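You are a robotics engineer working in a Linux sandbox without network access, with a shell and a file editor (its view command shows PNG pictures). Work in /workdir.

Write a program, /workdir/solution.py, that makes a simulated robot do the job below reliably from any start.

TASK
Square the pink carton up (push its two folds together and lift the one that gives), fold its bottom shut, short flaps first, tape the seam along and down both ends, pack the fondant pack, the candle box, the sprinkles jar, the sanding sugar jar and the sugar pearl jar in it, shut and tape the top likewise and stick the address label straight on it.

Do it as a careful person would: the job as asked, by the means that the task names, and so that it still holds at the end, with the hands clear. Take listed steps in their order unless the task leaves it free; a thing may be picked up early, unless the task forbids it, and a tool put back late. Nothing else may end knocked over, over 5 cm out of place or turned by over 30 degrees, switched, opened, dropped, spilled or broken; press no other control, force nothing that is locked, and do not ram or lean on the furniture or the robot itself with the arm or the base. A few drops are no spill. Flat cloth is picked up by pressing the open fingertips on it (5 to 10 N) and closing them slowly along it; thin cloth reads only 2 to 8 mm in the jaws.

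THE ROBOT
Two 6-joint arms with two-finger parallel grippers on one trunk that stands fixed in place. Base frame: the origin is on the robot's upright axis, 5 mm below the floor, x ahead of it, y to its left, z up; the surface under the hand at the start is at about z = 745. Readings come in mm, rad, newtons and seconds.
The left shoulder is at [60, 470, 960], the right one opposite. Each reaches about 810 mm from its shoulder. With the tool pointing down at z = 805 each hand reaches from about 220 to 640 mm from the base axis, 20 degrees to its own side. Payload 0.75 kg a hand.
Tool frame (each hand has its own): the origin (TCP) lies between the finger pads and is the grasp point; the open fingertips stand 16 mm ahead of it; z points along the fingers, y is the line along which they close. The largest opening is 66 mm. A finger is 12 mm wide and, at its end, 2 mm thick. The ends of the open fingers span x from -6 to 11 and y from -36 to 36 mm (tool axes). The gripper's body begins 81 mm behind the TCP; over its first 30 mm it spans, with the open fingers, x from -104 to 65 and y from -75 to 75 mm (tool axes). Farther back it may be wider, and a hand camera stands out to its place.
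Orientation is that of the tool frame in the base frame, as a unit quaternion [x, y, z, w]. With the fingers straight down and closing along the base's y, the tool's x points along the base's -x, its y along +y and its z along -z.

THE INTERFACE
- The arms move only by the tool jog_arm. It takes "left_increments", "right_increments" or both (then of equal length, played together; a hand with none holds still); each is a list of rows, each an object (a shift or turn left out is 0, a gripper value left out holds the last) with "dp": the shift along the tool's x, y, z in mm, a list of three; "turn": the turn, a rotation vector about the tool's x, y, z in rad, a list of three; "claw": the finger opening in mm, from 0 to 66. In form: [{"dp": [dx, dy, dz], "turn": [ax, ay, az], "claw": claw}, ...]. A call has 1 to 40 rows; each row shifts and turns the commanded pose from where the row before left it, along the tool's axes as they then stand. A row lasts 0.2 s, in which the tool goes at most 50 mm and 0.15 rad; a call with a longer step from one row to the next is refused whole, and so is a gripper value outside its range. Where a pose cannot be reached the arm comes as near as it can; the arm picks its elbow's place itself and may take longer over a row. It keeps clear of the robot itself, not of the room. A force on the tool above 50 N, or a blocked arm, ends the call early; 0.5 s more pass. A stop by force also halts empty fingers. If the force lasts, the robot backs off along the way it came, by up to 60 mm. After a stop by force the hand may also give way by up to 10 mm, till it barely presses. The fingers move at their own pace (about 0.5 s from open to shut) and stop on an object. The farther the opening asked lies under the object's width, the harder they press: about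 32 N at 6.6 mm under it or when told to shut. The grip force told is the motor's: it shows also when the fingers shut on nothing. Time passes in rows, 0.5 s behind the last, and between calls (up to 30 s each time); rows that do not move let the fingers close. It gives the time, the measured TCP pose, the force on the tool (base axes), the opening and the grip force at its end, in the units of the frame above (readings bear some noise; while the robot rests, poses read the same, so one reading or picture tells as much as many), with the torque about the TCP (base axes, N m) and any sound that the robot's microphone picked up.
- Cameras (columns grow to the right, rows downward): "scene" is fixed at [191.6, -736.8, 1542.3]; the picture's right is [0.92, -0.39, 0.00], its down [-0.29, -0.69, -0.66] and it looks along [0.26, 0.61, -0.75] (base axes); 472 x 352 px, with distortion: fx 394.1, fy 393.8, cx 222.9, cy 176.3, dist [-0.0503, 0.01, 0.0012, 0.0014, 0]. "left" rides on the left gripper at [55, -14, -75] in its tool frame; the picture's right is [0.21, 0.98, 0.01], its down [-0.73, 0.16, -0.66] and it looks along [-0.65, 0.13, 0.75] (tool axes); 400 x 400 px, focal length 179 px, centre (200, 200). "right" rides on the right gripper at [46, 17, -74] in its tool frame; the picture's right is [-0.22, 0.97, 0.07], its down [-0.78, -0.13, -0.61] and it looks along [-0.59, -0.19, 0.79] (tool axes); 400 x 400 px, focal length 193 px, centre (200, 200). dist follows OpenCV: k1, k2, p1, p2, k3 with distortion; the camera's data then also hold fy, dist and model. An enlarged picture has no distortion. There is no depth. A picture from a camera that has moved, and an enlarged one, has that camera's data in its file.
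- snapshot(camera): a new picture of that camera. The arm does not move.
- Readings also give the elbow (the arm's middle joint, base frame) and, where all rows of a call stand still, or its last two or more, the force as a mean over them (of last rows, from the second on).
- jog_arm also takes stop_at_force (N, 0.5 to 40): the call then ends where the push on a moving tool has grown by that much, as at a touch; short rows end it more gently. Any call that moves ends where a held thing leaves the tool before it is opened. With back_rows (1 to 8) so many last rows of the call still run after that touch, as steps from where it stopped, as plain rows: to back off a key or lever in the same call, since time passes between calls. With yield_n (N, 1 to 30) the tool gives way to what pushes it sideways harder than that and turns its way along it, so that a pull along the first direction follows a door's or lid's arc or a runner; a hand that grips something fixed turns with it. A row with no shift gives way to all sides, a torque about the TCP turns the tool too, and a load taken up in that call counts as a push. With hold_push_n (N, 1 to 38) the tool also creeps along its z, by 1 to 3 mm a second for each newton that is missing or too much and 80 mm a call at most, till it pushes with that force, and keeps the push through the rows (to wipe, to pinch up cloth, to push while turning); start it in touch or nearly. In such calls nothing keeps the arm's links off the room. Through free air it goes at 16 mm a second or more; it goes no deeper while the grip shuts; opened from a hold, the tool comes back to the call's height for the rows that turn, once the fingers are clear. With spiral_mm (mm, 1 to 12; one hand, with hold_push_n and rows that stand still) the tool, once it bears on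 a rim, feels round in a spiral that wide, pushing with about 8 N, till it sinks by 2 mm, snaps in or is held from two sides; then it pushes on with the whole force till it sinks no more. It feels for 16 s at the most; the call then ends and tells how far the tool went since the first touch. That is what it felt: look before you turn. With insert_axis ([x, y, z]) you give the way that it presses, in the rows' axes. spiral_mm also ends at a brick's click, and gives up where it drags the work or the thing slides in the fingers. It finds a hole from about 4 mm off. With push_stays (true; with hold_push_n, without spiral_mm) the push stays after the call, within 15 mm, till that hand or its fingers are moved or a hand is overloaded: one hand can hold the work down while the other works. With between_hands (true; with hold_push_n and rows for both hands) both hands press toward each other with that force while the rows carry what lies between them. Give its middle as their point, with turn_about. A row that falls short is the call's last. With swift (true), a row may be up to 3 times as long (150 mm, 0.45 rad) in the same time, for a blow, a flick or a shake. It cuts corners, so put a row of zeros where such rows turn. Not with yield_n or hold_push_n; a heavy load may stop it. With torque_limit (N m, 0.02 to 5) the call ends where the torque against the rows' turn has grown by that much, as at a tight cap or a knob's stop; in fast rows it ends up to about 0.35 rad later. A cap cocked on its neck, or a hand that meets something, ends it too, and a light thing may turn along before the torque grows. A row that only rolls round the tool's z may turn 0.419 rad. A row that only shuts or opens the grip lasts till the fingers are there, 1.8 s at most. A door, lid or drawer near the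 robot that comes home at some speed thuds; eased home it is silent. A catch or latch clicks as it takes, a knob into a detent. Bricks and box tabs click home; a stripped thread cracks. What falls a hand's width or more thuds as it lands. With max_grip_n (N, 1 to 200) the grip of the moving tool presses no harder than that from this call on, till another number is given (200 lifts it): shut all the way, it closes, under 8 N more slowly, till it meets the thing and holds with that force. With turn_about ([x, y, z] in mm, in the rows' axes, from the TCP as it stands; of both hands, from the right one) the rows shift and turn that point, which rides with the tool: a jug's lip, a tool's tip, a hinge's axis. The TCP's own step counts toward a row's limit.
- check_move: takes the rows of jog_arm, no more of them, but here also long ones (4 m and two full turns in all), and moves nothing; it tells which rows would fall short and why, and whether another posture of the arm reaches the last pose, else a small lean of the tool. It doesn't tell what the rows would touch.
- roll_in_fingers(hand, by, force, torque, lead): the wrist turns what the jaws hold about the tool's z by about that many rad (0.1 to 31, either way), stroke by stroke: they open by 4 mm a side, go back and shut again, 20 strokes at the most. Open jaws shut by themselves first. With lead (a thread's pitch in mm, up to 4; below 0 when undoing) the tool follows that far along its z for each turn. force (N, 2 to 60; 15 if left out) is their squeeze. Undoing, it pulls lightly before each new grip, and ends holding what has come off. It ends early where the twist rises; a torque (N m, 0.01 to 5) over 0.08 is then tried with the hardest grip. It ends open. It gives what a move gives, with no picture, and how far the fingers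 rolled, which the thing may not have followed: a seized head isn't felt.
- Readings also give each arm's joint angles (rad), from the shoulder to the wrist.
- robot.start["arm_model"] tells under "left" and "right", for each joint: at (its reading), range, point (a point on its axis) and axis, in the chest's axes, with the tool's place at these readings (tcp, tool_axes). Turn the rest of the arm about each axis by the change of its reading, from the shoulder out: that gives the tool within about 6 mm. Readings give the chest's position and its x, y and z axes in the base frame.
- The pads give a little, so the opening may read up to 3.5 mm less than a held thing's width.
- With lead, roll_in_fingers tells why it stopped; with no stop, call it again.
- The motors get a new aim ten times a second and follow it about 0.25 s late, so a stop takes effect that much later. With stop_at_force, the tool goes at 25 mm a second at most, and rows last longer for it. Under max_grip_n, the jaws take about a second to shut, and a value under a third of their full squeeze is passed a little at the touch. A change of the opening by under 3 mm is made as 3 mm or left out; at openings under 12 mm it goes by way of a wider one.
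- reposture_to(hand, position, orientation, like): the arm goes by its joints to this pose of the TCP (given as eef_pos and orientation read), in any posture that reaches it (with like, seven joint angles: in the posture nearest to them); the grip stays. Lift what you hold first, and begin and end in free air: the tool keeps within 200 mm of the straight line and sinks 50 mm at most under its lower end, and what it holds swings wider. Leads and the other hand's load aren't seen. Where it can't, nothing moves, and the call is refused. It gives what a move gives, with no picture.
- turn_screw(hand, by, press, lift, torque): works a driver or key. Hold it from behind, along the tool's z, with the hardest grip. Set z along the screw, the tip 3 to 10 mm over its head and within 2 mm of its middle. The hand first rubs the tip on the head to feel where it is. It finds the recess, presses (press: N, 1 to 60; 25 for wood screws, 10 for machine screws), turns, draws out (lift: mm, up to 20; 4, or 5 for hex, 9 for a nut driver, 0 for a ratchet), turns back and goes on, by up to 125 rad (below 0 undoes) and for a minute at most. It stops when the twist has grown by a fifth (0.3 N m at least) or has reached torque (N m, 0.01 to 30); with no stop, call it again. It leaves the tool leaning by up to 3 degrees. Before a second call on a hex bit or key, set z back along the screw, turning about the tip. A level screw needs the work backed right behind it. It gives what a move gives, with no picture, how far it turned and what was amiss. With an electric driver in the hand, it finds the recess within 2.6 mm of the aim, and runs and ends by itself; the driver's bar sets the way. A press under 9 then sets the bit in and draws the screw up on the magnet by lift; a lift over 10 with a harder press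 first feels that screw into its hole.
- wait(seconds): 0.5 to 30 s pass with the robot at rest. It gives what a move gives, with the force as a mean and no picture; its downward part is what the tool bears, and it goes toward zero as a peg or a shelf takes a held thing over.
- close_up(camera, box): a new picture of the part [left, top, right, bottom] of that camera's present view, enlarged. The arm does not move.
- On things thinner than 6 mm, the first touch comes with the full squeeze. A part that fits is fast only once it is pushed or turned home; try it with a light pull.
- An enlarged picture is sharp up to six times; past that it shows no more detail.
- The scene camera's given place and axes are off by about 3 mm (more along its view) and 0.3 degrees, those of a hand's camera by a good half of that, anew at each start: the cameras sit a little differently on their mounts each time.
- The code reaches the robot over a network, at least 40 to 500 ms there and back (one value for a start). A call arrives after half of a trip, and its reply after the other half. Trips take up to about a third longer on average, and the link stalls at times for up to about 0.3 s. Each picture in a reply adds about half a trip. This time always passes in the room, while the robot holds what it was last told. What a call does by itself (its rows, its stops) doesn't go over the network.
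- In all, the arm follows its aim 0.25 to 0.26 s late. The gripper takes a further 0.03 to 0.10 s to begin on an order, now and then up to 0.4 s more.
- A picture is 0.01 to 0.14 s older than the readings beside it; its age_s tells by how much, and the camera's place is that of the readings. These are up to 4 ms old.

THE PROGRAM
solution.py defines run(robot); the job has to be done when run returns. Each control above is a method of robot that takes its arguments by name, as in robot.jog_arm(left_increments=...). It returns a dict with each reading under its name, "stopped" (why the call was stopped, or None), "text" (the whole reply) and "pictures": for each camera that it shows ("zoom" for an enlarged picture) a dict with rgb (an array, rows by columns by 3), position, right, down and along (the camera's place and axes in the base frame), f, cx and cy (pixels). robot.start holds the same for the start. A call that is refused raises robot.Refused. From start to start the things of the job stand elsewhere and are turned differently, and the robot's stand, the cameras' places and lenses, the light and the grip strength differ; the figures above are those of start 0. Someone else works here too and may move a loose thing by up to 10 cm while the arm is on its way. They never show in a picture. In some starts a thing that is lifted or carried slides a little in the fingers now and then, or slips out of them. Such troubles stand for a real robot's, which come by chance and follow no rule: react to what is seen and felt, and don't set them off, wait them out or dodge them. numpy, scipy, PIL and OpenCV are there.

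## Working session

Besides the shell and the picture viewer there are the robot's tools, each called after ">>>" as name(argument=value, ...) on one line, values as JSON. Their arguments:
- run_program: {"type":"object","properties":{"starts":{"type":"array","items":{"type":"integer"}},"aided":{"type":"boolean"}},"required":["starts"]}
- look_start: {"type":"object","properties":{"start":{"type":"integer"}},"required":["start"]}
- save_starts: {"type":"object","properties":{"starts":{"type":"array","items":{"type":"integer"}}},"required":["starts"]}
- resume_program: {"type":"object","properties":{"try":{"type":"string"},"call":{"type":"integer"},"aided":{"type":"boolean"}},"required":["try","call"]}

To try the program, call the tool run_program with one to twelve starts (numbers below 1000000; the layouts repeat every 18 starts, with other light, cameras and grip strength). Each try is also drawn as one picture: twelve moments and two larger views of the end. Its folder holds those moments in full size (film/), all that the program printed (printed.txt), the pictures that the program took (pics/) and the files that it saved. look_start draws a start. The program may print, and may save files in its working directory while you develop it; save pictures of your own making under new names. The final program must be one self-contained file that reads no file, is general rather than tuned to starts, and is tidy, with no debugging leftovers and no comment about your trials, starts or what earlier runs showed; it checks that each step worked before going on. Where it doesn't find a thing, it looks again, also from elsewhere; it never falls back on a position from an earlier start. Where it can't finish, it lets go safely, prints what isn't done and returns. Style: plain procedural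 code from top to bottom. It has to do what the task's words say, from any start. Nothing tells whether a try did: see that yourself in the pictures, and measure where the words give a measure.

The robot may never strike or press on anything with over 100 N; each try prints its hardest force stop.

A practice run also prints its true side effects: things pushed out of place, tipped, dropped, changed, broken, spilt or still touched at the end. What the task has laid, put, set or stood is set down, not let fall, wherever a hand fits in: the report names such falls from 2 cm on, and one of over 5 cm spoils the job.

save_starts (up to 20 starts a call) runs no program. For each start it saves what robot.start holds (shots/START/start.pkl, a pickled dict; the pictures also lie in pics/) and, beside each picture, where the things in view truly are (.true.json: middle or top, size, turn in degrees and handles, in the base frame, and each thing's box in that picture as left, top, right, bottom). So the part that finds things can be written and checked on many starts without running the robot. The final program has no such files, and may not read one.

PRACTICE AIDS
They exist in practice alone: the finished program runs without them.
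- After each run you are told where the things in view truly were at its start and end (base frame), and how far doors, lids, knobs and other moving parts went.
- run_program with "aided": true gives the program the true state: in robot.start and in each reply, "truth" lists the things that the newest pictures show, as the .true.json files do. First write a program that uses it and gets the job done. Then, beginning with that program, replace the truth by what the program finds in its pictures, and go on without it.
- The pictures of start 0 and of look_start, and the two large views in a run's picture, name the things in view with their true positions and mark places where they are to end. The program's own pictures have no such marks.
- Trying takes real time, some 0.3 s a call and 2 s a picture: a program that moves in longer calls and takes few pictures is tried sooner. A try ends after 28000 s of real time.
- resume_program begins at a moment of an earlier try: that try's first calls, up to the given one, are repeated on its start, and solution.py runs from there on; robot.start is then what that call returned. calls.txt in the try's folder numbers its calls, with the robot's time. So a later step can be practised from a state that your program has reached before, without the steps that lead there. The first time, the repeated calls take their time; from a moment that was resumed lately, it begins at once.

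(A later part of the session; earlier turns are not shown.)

```bash
cd /workdir && wc src/*.py && cat src/flaps.py && cat tmp/whole.py && cat src/dev.py
```

```text
  365  2153 15513 src/base.py
  198  1039  7256 src/base_old.py
   81   579  4044 src/carton.py
  143   656  9150 src/dev.py
   19    59   865 src/dev0.py
  158  1260  8352 src/flaps.py
   24   232  1461 src/flip.py
  188  1202  9023 src/goods.py
   58   385  2817 src/label.py
  174  1256  9380 src/open.py
   61   323  2389 src/room.py
  148   997  7442 src/see.py
   92   727  5291 src/survey.py
  104   848  5893 src/tape.py
  142  1048  8047 src/things.py
 1955 12764 96923 total


# ---------------------------------------------------------------- the flaps

def flap_hinge(box, flap):
    """The way out of the carton at an upper flap, the way along its hinge, the hinge's middle and its length."""
    C, a, m = box
    return {"near": (-a, m, C - 111.5 * a - 3.5 * UP, 146), "far": (a, m, C + 111.5 * a - 3.5 * UP, 146),
            "left": (m, a, C + 76.5 * m, 220), "right": (-m, a, C - 76.5 * m, 220)}[flap]


def on_flap(box, flap, angle, radius, R, along=0.0, face=1, press=0.0, claw=0, finger=0):
    """A way point with the fingertips on a flap that is folded in by `angle`, on its outer (1) or inner (-1) face.

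    `along` is the place along the hinge, ahead or to the left; `finger` picks one fingertip of an open hand."""
    out, side, hinge, _ = flap_hinge(box, flap)
    s, c = np.sin(np.radians(angle)), np.cos(np.radians(angle))
    normal = face * (c * out + s * UP)
    tip = hinge + along * side + radius * (c * UP - s * out) + 3 * normal
    return way(tip - R @ vec(0, finger * (claw / 2 + 1), TIP), R, claw, -press * normal)


def raised(point, by):
    return dict(point, p=point["p"] + (by * UP if np.isscalar(by) else by), push=None)


def pushing(point, push):
    return dict(point, push=np.r_[push, 0, 0, 0])


def slant(direction, pitch):
    return unit(direction) * np.cos(np.radians(pitch)) - UP * np.sin(np.radians(pitch))


def set_carton():
    """Draw the standing carton to the work place by its right flap."""
    for _ in range(5):
        box = C, a, m = see_carton()
        shift_by, turn_by = (S["work"] - C) * (1, 1, 0), wrap(S["yaw"] - bearing(a))
        if np.linalg.norm(shift_by) < 9 and abs(turn_by) < 3.5:
            return box
        p, swing = C - 76.5 * m + 55 * spin(a, -S["standing"][7]) @ UP, []
        for t in np.linspace(0, 1, 6):
            Q = spin(UP, turn_by * t)
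            swing.append(way(C + shift_by * t + Q @ (p - C), Q @ aim(0.3 * (Q @ a)[0] * a - UP, x=-a)))
        travel(right=onto("right", dict(raised(swing[0], 60), claw=60), *swing))
        move(right=[swing[0], way(claw=0), way()] + swing + [way(), way(claw=40), way(), raised(swing[-1], 70)], speed=80, turn=0.08)
        stand_back(["right"])
        S["standing"][:3] = *S["work"][:2], S["yaw"]
    raise Failed("the carton could not be set in its place")


def splay(kind, most):
    box = C, a, m = see_carton()
    arcs = {}
    for hand, flap in zip(HANDS, kind):
        R = aim(-UP - (m - 0.4 * a if hand == "left" else -0.6 * m), x=-UP)
        arcs[hand] = [on_flap(box, flap, angle, radius, R, face=-1, press=press) for angle, radius, press in
                      ((40, 70, 0), (10, 55, 1), (-0.3 * most, 48, 3), (-0.6 * most, 48, 4), (-0.8 * most, 48, 5), (-most, 48, 6), (-0.5 * most, 52, 0))]
    travel(**{hand: [onto(hand, raised(arc[0], 45), *arc), arc[0]] for hand, arc in arcs.items()})
    move(**{hand: arc[1:] + [raised(arc[-1], 70)] for hand, arc in arcs.items()}, speed=70)
    S["folds"][[FLAPS.index(flap) for flap in kind]] = -0.5 * most
    stand_back()


def erect():
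    box = C, a, m = see_carton()
    arcs = {}
    for hand in HANDS:
        R = aim(-SIDE[hand] * m - 0.45 * UP, x=-UP)
        arcs[hand] = [on_flap(box, hand, angle, radius, R, press=press, claw=50) for angle, radius, press in
                      ((-75, 100, 0), (-55, 55, 1), (-25, 55, 3), (6, 55, 4), (-40, 60, 0))]
    travel(**{hand: [onto(hand, raised(arc[0], 90), *arc), arc[0]] for hand, arc in arcs.items()})
    move(**{hand: arc[1:] + [raised(arc[-1], 130)] for hand, arc in arcs.items()}, speed=70)
    S["folds"][[1, 3]] = -20
    stand_back()


def fold_far_flap():
    """Hold the carton by its near flap, draw the far one in, and take that end's edge between the right fingers."""
    box = C, a, m = S["box"] = see_carton()
    start, R = min(S["standing"][4], S["standing"][6], 0) - 5, aim(-0.8 * m - UP, x=-m)
    gather = ((start - 20, 65 - start / 2, 0), (start, 58, 0.5), (0, 55, 1))
    hold = [on_flap(box, "near", angle, radius, R, 15, 1, press, 50, 1) for angle, radius, press in gather] + [on_flap(box, "near", 3, 55, R, 15)]
    pull = [on_flap(box, "far", angle, radius, aim(np.interp(angle, (-40, 75), (0.5, 0)) * m - UP, x=m), -8, 1, press, 50, 1)
            for angle, radius, press in gather + ((25, 58, 2), (50, 58, 3), (80, 54, 4), (110, 50, 4))]
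    travel(left=[onto("left", raised(hold[0], 50), *hold), hold[0]], right=[onto("right", raised(pull[0], 50), *pull), pull[0]])
    move(left=hold[1:] + [way()] * 3, right=pull[1:3], speed=60)
    move(left=[pushing(hold[-1], press * a) for press in (2, 2.5, 1.5, 0)], right=pull[3:], speed=60)
    tips(); peek(C, 240)
    move(right=[raised(pull[-1], 80), astride(12, 66, 56), astride(14, 0, 56)], speed=80)
    if S["height"] > 150:
        move(right=[astride(16, -30, 60, 4), astride(8, -30, 19, 4)] + [astride(8, -30, 19, 4)] * 10, speed=60)
        tips(); peek(C, 240)
        move(right=astride(13, -30, 30, 4))
    else:
        move(right=[astride(16, -20, 60, 12), astride(20, -20, 48, 12)], speed=60)
    tips(); peek(C, 240); mark('far')
    travel(left=[way(claw=40), way(), way(hold[-1]["p"] - 60 * R[:, 2])])


def astride(inside, height, claw, press=0):
    """A way point with one of the right fingers outside the far wall and the other over the far flap."""
    C, a, m = S["box"]
    return way(C + (111.5 - inside) * a + (height + TIP - 3.5) * UP, aim(-UP, x=m), claw, -press * UP)


def fold_near_flap():
    """Push the near flap in with one finger of the left hand, the other one passing outside the left flap."""
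    box = C, a, m = S["box"]

    def fork(angle, radius, along, ahead, down, roll=0, claw=66):
        R = spin(slant(a, 24), roll) @ aim(slant(a, 24), x=-UP)
        return pushing(on_flap(box, "near", angle, radius, R, along, claw=claw, finger=-1), ahead * a - down * UP)

    push = [fork(*step) for step in ((-25, 65, 36, 0, 0), (0, 62, 36, 1, 0), (25, 62, 30, 3, 1), (50, 62, 20, 3, 2), (75, 56, 14, 1.5, 4), (94, 48, 12, 1, 14))]
    travel(left=[onto("left", raised(push[0], 60), *push), push[0]])
    for i, j in ((1, 3), (3, 4), (4, 7)):
        move(left=push[i:j], speed=60)
        tips(); peek(C, 240)
    if S["height"] < 150:
        move(left=[fork(95, 47, 30, 0, 10, roll, claw) for roll, claw in ((15, 66), (50, 66), (80, 54), (90, 42))], speed=40)
        tips(); peek(C, 240)
    mark('fork')
    move(right=[astride(16, -20, 60), astride(16, 10, 60), astride(16, 90, 60)], speed=80)


def fold_right_flap():
    """Fold the right flap over the short ones, and draw the left hand out as it comes down.

    The upper finger ends on the flap and the lower one at the wall, where it keeps the carton from sliding."""
    box = C, a, m = S["box"]
    arc = [on_flap(box, "right", angle, radius, aim(slant(m, 48), x=-a), -62, 1, press, 66, 1) for angle, radius, press in
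           ((-35, 65, 0), (0, 58, 2), (25, 58, 4), (50, 56, 5), (65, 50, 6), (75, 47, 8), (90, 45, 11))]
    travel(right=[onto("right", raised(arc[0], 70), *arc), arc[0]])
    move(right=arc[1:-2], speed=60)
    rep(); peek(C, 240); mark('right')
    p = aimed("left")[0]
    move(left=[way(p + 3 * UP - 15 * a, claw=66), way(p - 50 * a + 10 * UP), way(p - 75 * a + 28 * UP)], right=arc[-2:], speed=60)
    rep(); peek(C, 240); mark('out')


def hold_seam():
    """Crease the left flap opposite the right hand, then hold both long flaps down with the open left hand."""
    box = C, a, m = S["box"]
    crease = [on_flap(box, "left", angle, 58, aim(slant(spin(UP, -55) @ a, 42), x=-UP), -52, 1, press) for angle, press in
              ((-30, 0), (0, 1), (25, 3), (50, 4), (70, 5), (90, 7))]
    hold = [on_flap(box, "left", angle, 47, aim(slant(spin(UP, -30) @ a, 42), x=-UP), 30, 1, press, 66, 1) for angle, press in
            ((35, 0), (65, 3), (90, 22))]
    travel(left=[way(aimed("left")[0] + 60 * UP + 40 * m), onto("left", raised(crease[0], 45), *crease), crease[0]])
    move(left=crease[1:], speed=60)
    rep('crease'); peek(C, 240)
    travel(left=[raised(crease[3], 10), raised(crease[2], 20), onto("left", raised(hold[0], 35), *hold)])
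    move(left=hold, speed=60)
    rep('hold'); peek(C, 240)
    travel(right=[way(), way(aimed("right")[0] + 30 * UP - 30 * m), way(aimed("right")[0] + 80 * UP - 140 * m)])
    S["folds"][:] = 90
    stand_back(["right"])
def shut_and_tape(k):
    fold_far_flap(); fold_near_flap(); fold_right_flap(); hold_seam(); mark(k+'hold')
def taping(k):
    box=see_carton(); stand_back(["right"]); take_gun(); roll_tape(box); stand_back(['left']); return_gun(); stand_back(['right']); peek(S['work']+S['height']*UP,200); mark(k+'taped')
def s_survey(): survey(); gauge(); stand_back()
def s_open():
    if not square_up(): raise Failed('not square')
STEPS=[('survey',s_survey),('laid',lay_out),('square',open_carton),('stood',stand_on_end),('set',set_carton),('bshut',lambda:shut_and_tape('b')),('btape',lambda:taping('b')),
 ('flip',turn_over),('set2',set_carton),('splay',lambda:(splay(HANDS,100),splay(('near','far'),82))),('pack',pack),('erect',erect),('tshut',lambda:shut_and_tape('t')),('ttape',lambda:taping('t')),('label',stick_label)]
def steps(first=None,last=None):
    N=[s[0] for s in STEPS]
    for k,f in STEPS[N.index(first) if first else 0:N.index(last)+1 if last else None]: S['step']=k; f(); mark(k)
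def tried(first=None,last=None):
    import traceback
    try: steps(first,last); log('END ok')
    except Exception as e:
        log('END',S['step'],repr(e)[:200],[(f.name,f.lineno) for f in traceback.extract_tb(e.__traceback__)][2:7]); peek(S['work']+60*UP,330)

# ================================================================ practice harness
import json, pickle, copy, os, time as _time
np.set_printoptions(precision=1,suppress=True,linewidth=200)
_LOG=open('log.txt','a')
def log(*a):
    print(*a,file=_LOG); _LOG.flush()
TR={}
class Dev:
    def __init__(s,robot,n=0):
        s.r=robot; s.n=n; s.start=robot.start; s.Refused=robot.Refused; s.take(robot.start); s.rec=open('rec.pkl','ab')
    def take(s,r):
        if r.get('truth'):
            for t in r['truth']: t['n']=s.n; TR[t['name'].replace('pink carton ','')]=t
    def __getattr__(s,name):
        f=getattr(s.r,name)
        def g(**k):
            r=f(**k); s.n+=1; s.take(r)
            d={a:b for a,b in r.items() if a not in('pictures',)}
            d['pics']={c:{a:b for a,b in p.items() if a!='rgb'} for c,p in r.get('pictures',{}).items()}
            for c,p in r.get('pictures',{}).items():
                cv2.imwrite(f'p{s.n:04d}.png',p['rgb'][:,:,::-1])
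            pickle.dump((s.n,name,{a:b for a,b in k.items() if 'incre' not in a},d,copy.deepcopy({k:S.get(k) for k in('command','trim')+STATE})),s.rec); s.rec.flush()
            extra=[l for l in r.get('text','').split('\n') if l and not l.startswith(('time','left_','right_','chest','left joints','right joints','stops so far'))]
            if extra and name not in('snapshot','close_up'): log(f'  [{s.n}]',' | '.join(extra)[:260])
            return r
        return g
def mark(tag):
    n=S['robot'].n
    pickle.dump((n,{k:v for k,v in S.items() if k!='robot'},TR),open(f'state_{tag}.pkl','wb'))
    log('MARK',tag,'call',n,'t',S['reading']['time'],_time.strftime('%H:%M:%S'))
def dev_begin(robot,run=None,tag=None):
    if run is None:
        begin(Dev(robot)); return
    import glob
    n,st,tr=pickle.load(open(glob.glob(f'/workdir/runs/{run:03d}_*/state_{tag}.pkl')[0],'rb'))
    TR.update(tr); S.update(st); S['robot']=Dev(robot,n)
    for k in STATE: S.setdefault(k,{h:np.zeros(6) for h in HANDS})
    if 'left_eef_pos' in robot.start: S['reading']=robot.start
def rep(tag='',hands=HANDS):
    s=f"[{S['robot'].n}] {tag} t={S['reading']['time']}"
    for h in ([hands] if isinstance(hands,str) else hands):
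        s+=f" | {h[0]} p{pose(h)[0].astype(int)} e{(pose(h)[0]-aimed(h)[0]).round().astype(int)} F{force(h).astype(int)} M{(10*moment(h)).round().astype(int)} w{opening(h)}"
    log(s)
def _proj(c,P):
    d=np.asarray(P,float)-c['position']; z=d@c['along']
    return np.array([c['cx']+c['f']*(d@c['right'])/z,c['cy']+c['f']*(d@c['down'])/z]),c['f']/z
def peek(P,half=220,tag=''):
    if 'devcam' not in S: S['devcam']={k:v for k,v in S['robot'].snapshot(camera='scene')['pictures']['scene'].items() if k!='rgb'}
    (u,v),k=_proj(S['devcam'],P); w=min(half*k,235); h=w*0.745
    u=np.clip(u,w,472-w); v=np.clip(v,h,352-h)
    S['robot'].close_up(camera='scene',box=[int(u-w),int(v-h),int(u+w),int(v+h)])
    tell(tag)
def tell(tag=''):
    n=S['robot'].n
    s=' '.join(f"{''.join(w[0] for w in k.split())}={t['now']:.0f}" for k,t in sorted(TR.items(),key=lambda e:e[0].split()[::-1]) if 'now' in t and t['n']==n)
    for k in ("pink carton",):
        t=TR.get(k)
        if t and t['n']==n: s+=f" {k[-6:]}:{np.array(t.get('centre',t.get('top'))).astype(int)} y{t['yaw']:.0f} t{t.get('tilt')}"
    log(f'[{n}] {tag} TRUE',s)
def dev_at(robot,run,n,tag):
    """resume at call n (a picture call, or one followed by another call) of a run"""
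    import glob
    dev_begin(robot,run,tag); S['robot'].n=n
    for t in TR.values(): t['n']=min(t['n'],n-1)
    with open(glob.glob(f'/workdir/runs/{run:03d}_*/rec.pkl')[0],'rb') as f:
        while True:
            r=pickle.load(f)
            if r[0]<=n and 'left_eef_pos' in r[3]: S['reading']=r[3]
            if r[0]==n+1: S.update(r[4]); break

OFF6={'left':np.radians([-1,.8,-.7,2.4,.7,-3.7]),'right':np.radians([-1.5,1.4,-1.5,2.7,2.9,4.7])}
def adopt(off=OFF6):
    S['offset']=off; S['aim']={h:joints_for(h,*S['command'][h],joints(h))+off[h] for h in HANDS}; S['lead']={h:np.zeros(6) for h in HANDS}; S['trim']={h:np.zeros(6) for h in HANDS}
def true_carton():
    """origin = centre of the front wall's inner face; axes a,b,n; wall angle"""
    n0=max(t['n'] for k,t in TR.items() if 'flap' in k or 'wall' in k); ts={k:t for k,t in TR.items() if t['n']==n0}
    th=next((t['now'] if k!='back wall' else 180-t['now'] for k,t in ts.items() if 'wall' in k),None)
    if th is None: th=TR['left wall']['now']
    d=vec(np.cos(np.radians(th)),0,np.sin(np.radians(th))); A=[];B=[]
    mid={'front':vec(0,0,0),'back':150*d,'left':vec(-110,0,0)+75*d,'right':vec(110,0,0)+75*d}; nn=vec(d[2],0,-d[0]); o={'front':-UP,'back':UP,'left':-nn,'right':nn}
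    for k,t in ts.items():
        w=k.split()
        if w[-1]=='wall': A.append(mid[w[0]]+1.5*o[w[0]]); B.append(t['centre'])
        if k=='pink carton': A.append(-1.5*UP); B.append(t['centre'])
        if w[-1]=='flap': A.append(mid[w[0]]+1.5*o[w[0]]+vec(0,(1 if w[1]=='top' else -1)*(47 if w[0] in HANDS else 50.5),0)); B.append(t['pivot'])
    A=np.array(A);B=np.array(B); R=Rotation.align_vectors(B-B.mean(0),A-A.mean(0))[0].as_matrix()
    return B.mean(0)-R@A.mean(0),R,th
def frame(end=-1):
    """middle of the long flaps' hinges at the upper end, seam direction (pointing right or ahead), and the direction across"""
    O,F,th=true_carton(); a=unit(F[:,0]*vec(1,1,0)); a*=np.sign(a@vec(1,-1,0))
    return O+F@vec(75*np.cos(np.radians(th)),50.5*np.sign(F[2,1]),75*np.sin(np.radians(th))),a,np.cross(UP,a)
def truth0(st):
    return {t['name'].replace('pink carton ',''):t for c in ('scene','left','right') for t in json.load(open(f'/workdir/shots/{st%18}/pics/000_{c}.true.json'))['things']}
def true_gun():
    """roller middle and gun axes in the right tool's frame"""
    g=TR['blue tape gun']; p,R=pose('right'); H=vec(*g['handles'][0]); G0=R@spin(vec(0,1,0),-10)@np.diag([-1.,1,-1])
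    def f(r):
        G=rotmat(r)@G0
        return np.r_[H+G@vec(92.9,16.6,0)-g['centre'],wrap(bearing(G[:,0])-g['yaw'])*np.hypot(*G[:2,0]),np.degrees(np.arccos(G[2,2]))-g['tilt'],.5*(np.abs(G[2])@g['size']-np.diff(g['foot_top_z'])),r]
    G=rotmat(least_squares(f,vec(.01,.01,0)).x)@G0
    return R.T@(H+G@vec(232,-33.5,0)-p),R.T@G
def gunrep(C,a,m):
    P,G=true_gun(); p,R=pose('right'); log('   roller',np.array([a,m,UP])@(p+R@P-C),'in hand',P,np.degrees(rotvec(G@np.diag([-1.,1,-1]))))
def gauge():
    """shift from the true frame to the program's, by the flat carton"""
    O,F,th=true_carton(); S['gauge']=vec(*S['flat'][:2],S['table']+3)-O-75*F[:,0]; log('gauge',S['gauge'])
TN={'fondant pack':'fondant pack','candle box':'candle box','red jar':'sprinkles jar','blue jar':'sanding sugar jar','white jar':'sugar pearl jar','label':'address label','gun':'blue tape gun'}
def seen_log(k,n,score,doubt,agree):
    if 'gauge' not in S or TN.get(k) not in TR: return
    t=TR[TN[k]]; c=vec(*(t['handles'][0] if k=='gun' else t['centre']))+S['gauge']
    log(f"[{S['robot'].n}] seen {k}",n[:3].round(),'err',np.r_[n[:2]-c[:2],0 if 'jar' in k else wrap(n[2]-t['yaw']-90*(k=='label'),180)],f'sc {score:.2f}',doubt[:2],agree)
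def carton_log(shape,n,views,inside,around,agree):
    e=''
    try:
        O,F,th=true_carton(); c={'lying_faces':O,'standing_faces':frame()[0]}.get(shape.__name__,O+75*F[:,0])+S['gauge']
        e=np.r_[n[:2]-c[:2],wrap(n[2]-bearing(F[:,0]),180)],round(th)
    except Exception as x: pass
    log(f"[{S['robot'].n}] carton",n.round(),'err',*e,f'in {inside:.2f} out {around:.2f}',agree); tell() if len(n)>4 else 0
    pickle.dump((shape.__name__,n,S.get('height'),[{k:x for k,x in v.items() if k not in('smooth','tint','light')} for v in views],copy.deepcopy(TR)),open(f"v{S['robot'].n:04d}.pkl",'wb'))
    ims=[]
    for v in views:
        im=v['rgb'].copy()
        for ring in project(v,shape(*n)): cv2.polylines(im,[ring.round().astype(np.int32)],True,(0,255,0),1)
        ims.append(cv2.resize(im,(400,400)))
    cv2.imwrite(f"c{S['robot'].n:04d}.png",np.hstack(ims)[:,:,::-1])
def dev_from(robot,run,tag):
    """resume whichever try of the run(s) matches robot.start"""
    import glob
    best=[]
    for f in glob.glob(f'/workdir/runs/{run}*/state_{tag}.pkl'): best.append(pickle.load(open(f,'rb')))
    def far(b):
        if 'left_eef_pos' in robot.start: return sum(np.abs(np.subtract(b[1]['reading'][h+'_eef_pos'],robot.start[h+'_eef_pos'])).sum() for h in HANDS)
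        return 0
    if 'left_eef_pos' not in robot.start and len(best)>1: robot.start=robot.wait(seconds=.5); k=1
    else: k=0
    n,st,tr=min(best,key=far); TR.update(tr); S.update(st); S['robot']=Dev(robot,n+k)
    if 'left_eef_pos' in robot.start: S['reading']=robot.start
def tips():
    C,a,m=S['box']; log('   tips',*[f"{h[0]}{(np.array([a,m,UP])@(pose(h)[0]+pose(h)[1]@vec(0,(opening(h)/2+1)*(-1 if h=='left' else 1),16)-C)).round()} F{(np.array([a,m,UP])@force(h)).round()}" for h in HANDS])
def zoom(cam,P,half=40):
    v=snap(cam); u,w=project(v,P); k=half*v['f']/((P-v['eye'])@v['axes'][:,2]); k=max(k,20); u,w=np.clip([u,w],k,399-k)
    S['robot'].close_up(camera=cam,box=[int(u-k),int(w-k),int(u+k),int(w+k)]); log('zoom',S['robot'].n)
```

```bash
cd /workdir && cat src/base.py && cat src/carton.py
```

```text
import re

import cv2
import numpy as np
from scipy.optimize import least_squares
from scipy.spatial.transform import Rotation

HANDS = ("left", "right")
SIDE = {"left": 1.0, "right": -1.0}
UP = np.array([0.0, 0.0, 1.0])
TIP = 16.0              # the fingertips stand this far ahead of the TCP

S = {}                  # what is known so far: the robot, its last reading, the commanded poses, the things


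class Failed(Exception):
    """A step did not work and could not be put right."""


# ---------------------------------------------------------------- geometry

def vec(*v):
    return np.array(v, float)


def unit(v):
    return np.asarray(v, float) / np.linalg.norm(v)


def heading(deg):
    return vec(np.cos(np.radians(deg)), np.sin(np.radians(deg)), 0)


def bearing(v):
    return np.degrees(np.arctan2(v[1], v[0]))


def wrap(deg, period=360.0):
    return (deg + period / 2) % period - period / 2


def spin(axis, deg):
    return Rotation.from_rotvec(unit(axis) * np.radians(deg)).as_matrix()


def rotvec(R):
    return Rotation.from_matrix(R).as_rotvec()


def rotmat(v):
    return Rotation.from_rotvec(v).as_matrix()


def aim(z, y=None, x=None):
    """Tool axes with the fingers along z, and the tool's y or x as near as can be to the one given."""
    z = unit(z)
    y = unit(np.cross(z, x)) if y is None else unit(y - z * np.dot(y, z))
    return np.column_stack([np.cross(y, z), y, z])


# ---------------------------------------------------------------- the arms

UPPER_ARM, FOREARM, HAND = 305.85, 300.0, 199.7
ELBOW_SET = np.arctan2(59.55, 300.0)
LOW = vec(-3.054, -1.815, 0.035, -3.054, -1.832, -3.054)
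HIGH = vec(3.054, 1.221, 3.106, 3.054, 2.199, 3.054)
STIFFNESS = vec(50, 230, 230, 65, 45, 10)       # of the joints, N m for each radian
FRICTION = vec(4, 12, 12, 4, 3, 8) / 1000       # so many radians a joint stays behind its motor's aim
SAG = vec(15, 30, 35, 60, 60, 60) / 1000        # and at most so many it gives way under the weight
LONGEST_LEAD = 75.0     # the robot drops a command that lies farther than this from the tool
STATE = ("aim", "lead", "push", "sense")
MIRROR = np.diag([1.0, -1.0, 1.0])
TOOL_AT_ZERO = np.array([[0.0, 0, 1], [0, 1, 0], [-1, 0, 0]])


def about(i, rad):
    c, s = np.cos(rad), np.sin(rad)
    R = np.eye(3)
    j, k = (i + 1) % 3, (i + 2) % 3
    R[j, j], R[j, k], R[k, j], R[k, k] = c, -s, s, c
    return R


def arm_points(hand, q):
    """Elbow, wrist, TCP and tool axes at the six joint angles q."""
    R = about(2, q[0]) @ about(1, q[1])
    elbow = vec(60, -470, 960) + R @ vec(59.55, 0, 300)
    R = R @ about(1, q[2] - np.pi / 2)
    wrist = elbow + FOREARM * R[:, 0]
    R = R @ about(0, q[3]) @ about(1, q[4]) @ about(0, q[5])
    M = MIRROR if hand == "left" else np.eye(3)
    return *(np.array([elbow, wrist, wrist + HAND * R[:, 0]]) @ M + S["base"][hand]), M @ R @ TOOL_AT_ZERO @ M


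def joints_for(hand, p, R, near):
    """The joint angles nearest to `near` for a pose, whatever their range; None beyond the arm's length."""
    p = p - S["base"][hand]
    if hand == "left":
        p, R = MIRROR @ p, MIRROR @ R @ MIRROR
    w = p - HAND * R[:, 2] - vec(60, -470, 960)
    out, far = np.hypot(w[0], w[1]), np.linalg.norm(w)
    if not 120 < far < UPPER_ARM + FOREARM - 1:
        return None
    lift = np.arccos((UPPER_ARM ** 2 + far ** 2 - FOREARM ** 2) / (2 * UPPER_ARM * far))
    bend = np.arccos((far ** 2 - UPPER_ARM ** 2 - FOREARM ** 2) / (2 * UPPER_ARM * FOREARM))
    q = [np.arctan2(w[1], w[0]), np.arctan2(out, w[2]) - lift - ELBOW_SET, bend + ELBOW_SET]
    W = (about(2, q[0]) @ about(1, q[1] + q[2] - np.pi / 2)).T @ R @ TOOL_AT_ZERO.T
    ways = []
    for s in (1, -1):
        way = vec(*q, np.arctan2(s * W[1, 0], -s * W[2, 0]), s * np.arccos(np.clip(W[0, 0], -1, 1)),
                  np.arctan2(s * W[0, 1], s * W[0, 2]))
        ways.append(near + wrap(way - near, 2 * np.pi))
    return min(ways, key=lambda way: np.abs(way - near).sum())


def joint_room(q):
    return -1.0 if q is None else min((q - LOW).min(), (HIGH - q).min())


def jacobian(hand, q):
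    """Metres and radians at the TCP for each radian of each joint."""
    p, R = arm_points(hand, q)[2:]
    columns = []
    for nudge in 1e-5 * np.eye(6):
        p1, R1 = arm_points(hand, q + nudge)[2:]
        columns.append(np.r_[(p1 - p) / 1000, rotvec(R1 @ R.T)] / 1e-5)
    return np.column_stack(columns)


def read_pose(hand):
    r = S["reading"]
    return r[hand + "_eef_pos"] + S["base"][hand], Rotation.from_quat(r[hand + "_orientation"]).as_matrix()


def joints(hand):
    """The true joint angles: those read, put right by the offsets found in the calibration."""
    q = np.delete(np.array(S["reading"][hand + "_joint angles"], float), 2)
    finer = joints_for(hand, *read_pose(hand), q)
    return (q if finer is None or np.abs(finer - q).max() > 0.03 else finer) + S["offset"][hand]


def pose(hand):
    return arm_points(hand, joints(hand))[2:]


def force(hand):
    return np.array(S["reading"][hand + "_wrist_force"], float)


def moment(hand):
    return np.array(S["reading"][hand + "_moment"], float)


def opening(hand):
    return S["reading"][hand + "_gripper_width"]


def aimed(hand):
    return arm_points(hand, S["aim"][hand])[2:]


def way(p=None, R=None, claw=None, push=None, q=None):
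    """A way point: reached along a line, or with all joints turning evenly if they are given.

    `push` is the force that the hand is to press with there, with or without a torque about the TCP."""
    return dict(p=p, R=R, claw=claw, push=None if push is None else np.r_[push, 0, 0, 0][:6], q=q)


def lowest(hand, q):
    return hand_points(*arm_points(hand, q)[2:], 66)[:, 2].min()


def leg(hand, q0, point, speed, turn, rows=None):
    """The joint angles from q0 to a way point, one row apart; on a way by the joints the hand is kept from dipping."""
    p0, R0 = arm_points(hand, q0)[2:]
    if point["q"] is not None:
        change = point["q"] - q0
        rates = [jacobian(hand, q0 + t * change) @ change for t in np.linspace(0, 1, 5)]
        need = max(max(np.linalg.norm(r[:3]) * 5000 / speed, np.linalg.norm(r[3:]) / turn) for r in rates)
        rows = rows or int(max(need, np.abs(change).max() / 0.2)) + 1
        steps, floor = [q0 + change * k / rows for k in range(1, rows + 1)], min(lowest(hand, q0), lowest(hand, point["q"]))
        for q in steps:
            p = arm_points(hand, q)[2]
            q[1] -= max(floor - 3 - lowest(hand, q), 0) / np.hypot(p[0] - 60, p[1] - 470 * SIDE[hand])
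        return steps
    shift = np.zeros(3) if point["p"] is None else point["p"] - p0
    twist = np.zeros(3) if point["R"] is None else rotvec(R0.T @ point["R"])
    rows = rows or int(max(np.linalg.norm(shift) * 5 / speed, np.linalg.norm(twist) / turn)) + 1
    out = [q0]
    for k in range(1, rows + 1):
        out.append(joints_for(hand, p0 + shift * k / rows, R0 @ rotmat(twist * k / rows), out[-1]))
        if joint_room(out[-1]) < 0:
            raise Failed(f"the {hand} arm does not reach {np.round(p0 + shift * k / rows)}")
    return out[1:]


def ordered(hand, q, lead):
    """The pose to command so that the motors aim `lead` beyond the true joint angles q."""
    return arm_points(hand, np.clip(q + lead - S["offset"][hand], LOW + 0.01, HIGH - 0.01))[2:]


def lead_for(hand, q, push):
    """How far the motors must aim beyond the joint angles q for the hand to press with that force and torque."""
    J = jacobian(hand, q)
    lead = J.T @ push / STIFFNESS
    return lead / max(1.0, 1000 * np.linalg.norm(J[:3] @ lead) / (0.7 * LONGEST_LEAD))


def strain(hand):
    return np.linalg.norm(S["command"][hand][0] - read_pose(hand)[0])


def state_of(hand):
    return np.array([S[key][hand] for key in STATE])


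def plan_rows(paths, speed, turn):
    """For each hand its rows, the hands in time with each other.

    A row holds the joint angles, the motors' lead, the part of it that is a push, the way that each joint last
    turned (its friction acts against that), and the opening."""
    plan = {hand: [(state_of(hand), None)] for hand in paths}
    for i in range(max(len(path) for path in paths.values())):
        points = {hand: path[min(i, len(path) - 1)] for hand, path in paths.items()}
        rows = max(len(leg(hand, plan[hand][-1][0][0], point, speed, turn)) for hand, point in points.items())
        for hand, point in points.items():
            q0, _, push0, sense = plan[hand][-1][0]
            steps = leg(hand, q0, point, speed, turn, rows)
            push1 = 0 if point["push"] is None else lead_for(hand, steps[-1], point["push"])
            for k, (before, q) in enumerate(zip([q0] + steps, steps)):
                sense = np.clip(sense + (q - before) / 0.003, -1, 1)
                push = push0 + (push1 - push0) * (k + 1) / rows
                plan[hand].append((np.array([q, S["trim"][hand] + FRICTION * sense + push, push, sense]), point["claw"]))
    return {hand: rows[1:] for hand, rows in plan.items()}


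def short_rows(plan):
    """The same plan, with rows that are too long for the robot split up."""
    fine, last = {hand: [] for hand in plan}, {hand: state_of(hand) for hand in plan}
    for rows in zip(*plan.values()):
        parts = 1
        for hand, (state, _) in zip(plan, rows):
            (p0, R0), (p1, R1) = ordered(hand, *last[hand][:2]), ordered(hand, *state[:2])
            parts = max(parts, 1 + int(max(np.linalg.norm(p1 - p0) / 45, np.linalg.norm(rotvec(R0.T @ R1)) / 0.135,
                                           np.abs(state[0] - last[hand][0]).max() / 0.25)))
        for hand, (state, claw) in zip(plan, rows):
            fine[hand] += [(last[hand] + (state - last[hand]) * (k + 1) / parts, claw) for k in range(parts)]
            last[hand] = state
    return fine


def play(plan, options):
    """Send planned rows to the robot. Gives why they were stopped, or None, and the commanded poses on the way."""
    orders, passed = {}, {}
    for hand, rows in plan.items():
        passed[hand] = [S["command"][hand]] + [ordered(hand, *state[:2]) for state, _ in rows]
        orders[hand + "_increments"] = [
            {"dp": (R0.T @ (p1 - p0)).tolist(), "turn": rotvec(R0.T @ R1).tolist(),
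             **({} if claw is None else {"claw": float(claw)})}
            for (p0, R0), (p1, R1), (_, claw) in zip(passed[hand], passed[hand][1:], rows)]
    S["reading"] = S["robot"].jog_arm(**orders, **options)
    return S["reading"]["stopped"] or ("out of reach" if "out of reach" in S["reading"]["text"] else None), passed


def move(left=None, right=None, speed=150, turn=0.12, loose=True, **options):
    """Take the hands through way points. Gives why the move was stopped, or None.

    With `loose`, the move goes on when something that lay between the fingers leaves them."""
    paths = {hand: [path] if isinstance(path, dict) else path for hand, path in zip(HANDS, (left, right)) if path}
    plan, restarts = plan_rows(paths, speed, turn), 0
    while any(plan.values()):
        plan = short_rows(plan)
        part = {hand: rows[:40] for hand, rows in plan.items()}
        stopped, passed = play(part, options)
        if stopped and loose and "left the tool" in stopped and restarts < 12:
            restarts += 1
            row = re.search(r"row (\d+)", stopped)
            count = len(next(iter(plan.values())))
            done = min(int(row[1]) if row else 40, 40, count - 1)
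            plan = {hand: plan.get(hand, [(state_of(hand), None)] * count)[done:] for hand in HANDS}
            for hand in HANDS:
                take_stock(hand)
        elif stopped:
            for hand in part if "row's line" in stopped else HANDS:
                take_stock(hand, passed[hand] if "row's line" in stopped else None)
            return stopped
        else:
            for hand, rows in part.items():
                S["command"][hand] = passed[hand][-1]
                for key, value in zip(STATE, rows[-1][0]):
                    S[key][hand] = value
            plan = {hand: rows[40:] for hand, rows in plan.items()}
            for hand in HANDS if max(map(strain, HANDS)) > LONGEST_LEAD else ():
                take_stock(hand)
    return None


def travel(left=None, right=None, speed=200, turn=0.12):
    """Move through free air, and learn from where the hands come to rest how much the joints sag there."""
    stopped = move(left, right, speed, turn)
    if stopped:
        raise Failed("a hand was stopped on its way: " + stopped)
    for hand, path in zip(HANDS, (left, right)):
        if path and (np.abs(S["aim"][hand] + S["lead"][hand] - joints(hand)) > SAG + vec(0, 0.025, 0, 0, 0, 0)).any():
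            restate(hand)
        if path:
            short = S["aim"][hand] - joints(hand)
            S["trim"][hand] = np.clip(S["trim"][hand] + 0.8 * short, -SAG, SAG)
            S["aim"][hand], S["lead"][hand] = joints(hand), S["lead"][hand] + short


def restate(hand):
    """Give the robot the commanded pose outright: rows only add to it, and it is changed unasked near the robot."""
    p, R = S["command"][hand]
    before = S["aim"][hand] + S["lead"][hand] - joints(hand)
    try:
        S["reading"] = S["robot"].reposture_to(hand=hand, position=(p - S["base"][hand]).tolist(), like=list(S["reading"][hand + "_joint angles"]),
                                               orientation=Rotation.from_matrix(R).as_quat().tolist())
    except S["robot"].Refused as e:
        log('refused', e)
    log(f"[{S['robot'].n}] restate", hand, (1000 * before).astype(int), (1000 * (S["aim"][hand] + S["lead"][hand] - joints(hand))).astype(int))


def take_stock(hand, line=None):
    """Note where a stop has left the commanded pose: on the rows' line as far as the tool got, or else at the tool."""
    p, R = read_pose(hand)
    places = [] if line else [(p, R)]
    for (p0, R0), (p1, R1) in zip(line, line[1:]) if line else []:
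        t = np.clip(np.dot(p - p0, p1 - p0) / max(np.dot(p1 - p0, p1 - p0), 1e-9), 0, 1)
        places.append((p0 + t * (p1 - p0), R0 @ rotmat(t * rotvec(R0.T @ R1))))
    S["command"][hand] = min(places, key=lambda place: np.linalg.norm(place[0] - p))
    q = joints_for(hand, *S["command"][hand], joints(hand) - S["offset"][hand])
    S["aim"][hand] = joints(hand)
    S["lead"][hand] = np.zeros(6) if q is None else q + S["offset"][hand] - joints(hand)
    S["push"][hand], S["sense"][hand] = np.zeros(6), np.zeros(6)


def course(hand, *path):
    """The joint angles all along a path, begun with the wrist bent its usual way."""
    steps = [joints_for(hand, path[0]["p"], path[0]["R"], vec(0, 0, 1.5, 0, 1.5, 0))]
    if steps[0] is not None and steps[0][4] < 0:
        steps[0] = wrap(steps[0] * vec(1, 1, 1, 1, -1, 1) + np.pi * vec(0, 0, 0, 1, 0, 1), 2 * np.pi)
    if joint_room(steps[0]) < 0:
        raise Failed(f"the {hand} arm does not reach {np.round(path[0]['p'])}")
    for point in path[1:]:
        steps += leg(hand, steps[-1], point, 150, 0.12)
    return np.array(steps)


def posture(hand, *path):
    return course(hand, *path)[0]


def onto(hand, *path):
    """A way point that takes the arm by its joints to the beginning of a path."""
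    return way(q=posture(hand, *path), claw=path[0]["claw"])


def begin(robot):
    S.update(robot=robot, reading=robot.start, command={}, base={hand: np.zeros(3) for hand in HANDS})
    for key in STATE + ("trim", "offset"):
        S[key] = {hand: np.zeros(6) for hand in HANDS}
    for hand in HANDS:
        take_stock(hand)
        restate(hand)


# ---------------------------------------------------------------- seeing the carton

FLAPS = ("near", "left", "far", "right")


def tube_faces(folds, corner=90, open_below=True):
    """The carton about its middle: x along the seam, z along the tube; the upper flaps are folded in as given."""
    side = 76.7 * heading(corner)
    corners = [vec(-111.7, 0, 0) - side, vec(-111.7, 0, 0) + side, vec(111.7, 0, 0) + side, vec(111.7, 0, 0) - side]
    faces = [] if open_below else [corners - 49 * UP]
    for i, fold in enumerate(folds):
        p, q, hinge = corners[i], corners[(i + 1) % 4], (48, 52)[i % 2] * UP
        along = unit(q - p)
        ray, low = 74 * spin(along, fold) @ UP, hinge + (73 if open_below else 1) * UP
        faces += [(p - low, q - low, q + hinge, p + hinge),
                  hinge + np.array([p + 4 * along, q - 4 * along, q - 4 * along + ray, p + 4 * along + ray])]
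    return np.array(faces)


def lying_faces(x, y, yaw, corner):
    """The carton lying on a long wall, whose middle is at x, y."""
    faces = tube_faces((0, 0, 0, 0), corner) + 78.2 * heading(corner)
    return faces @ np.array([heading(yaw), UP, heading(yaw + 90)]) + (x, y, S["table"])


def standing_faces(x, y, yaw, corner, *folds):
    return tube_faces(folds, corner, S["height"] > 150) @ spin(UP, yaw).T + (x, y, S["table"] + S["height"] - 50.5)


def match_carton(shape, first, spread):
    """Fit shape(numbers) to the pink in new pictures. Gives the numbers, and whether they fit well."""
    views, first, spread = [snap(camera) for camera in HANDS + ("scene",)], np.array(first, float), np.array(spread, float)
    maps = [pink(view, 0.05) for view in views]
    gains = [np.nan_to_num(shown - 0.4) / (covered(view, shape(*first)).sum() + 3000) for view, shown in zip(views, maps)]

    def overlap(numbers):
        faces = shape(*numbers)
        return sum(gain[covered(view, faces) > 0].sum() for view, gain in zip(views, gains))

    def scene(numbers):
        faces = shape(*numbers)
        return [(view, faces) for view in views]

    nudges = np.pad(lattice((-1, 1, 3), (-1, 1, 3), (-0.6, 0.6, 3)), ((0, 0), (0, len(first) - 3)))
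    for steps in ((20, 12, 8, 5), (80, 50, 35, 20, 20, 12, 12, 8, 5)):
        numbers = first
        for step in steps:
            numbers = max(numbers + step * nudges, key=overlap)
        numbers, doubt, agree = fit(scene, numbers, spread, maps, (8, 6, 4, 3, 2))
        masks = [covered(view, shape(*numbers)) > 0 for view in views]
        inside = np.nanmean(np.concatenate([shown[mask] for shown, mask in zip(maps, masks)]))
        around = np.nanmean(np.concatenate([shown[swollen(mask, 6) & ~swollen(mask, 2)] for shown, mask in zip(maps, masks)]).round())
        carton_log(shape, numbers, views, inside, around, agree)
        if inside > 0.45 and around < 0.06:
            return numbers, True
    return numbers, False


def stand_back(hands=HANDS):
    """Take the hands up and aside, to where their cameras see the work place."""
    places = {"left": vec(330, 290 if S["carton blocks"] else 130, 290), "right": vec(260, -380, 300)}
    travel(**{hand: onto(hand, looking(places[hand] + S["table"] * UP, S["work"] + vec(0, -30, 60), 0)) for hand in hands})


def see_flat_carton():
    S["flat"], found = match_carton(lambda *numbers: flat_faces(*numbers, S["table"]), S["flat"], (12, 12, 5))
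    if not found:
        raise Failed("the flat carton is not to be seen")


def see_carton():
    """The middle between the upper hinges of the standing carton, the way along its seam and the way to the left."""
    travel(right=onto("right", looking(S["work"] + vec(-90, -60, S["height"] + 225), S["work"] + S["height"] * UP, 0)))
    first = np.r_[S["standing"][:3], 90, S["folds"]]
    S["standing"], found = match_carton(standing_faces, first, (12, 12, 5, 3, 5, 5, 5, 5))
    if not found:
        raise Failed("the carton does not stand as it should")
    x, y, yaw = S["standing"][:3]
    return vec(x, y, S["table"] + S["height"]), heading(yaw), heading(yaw + 90)
```

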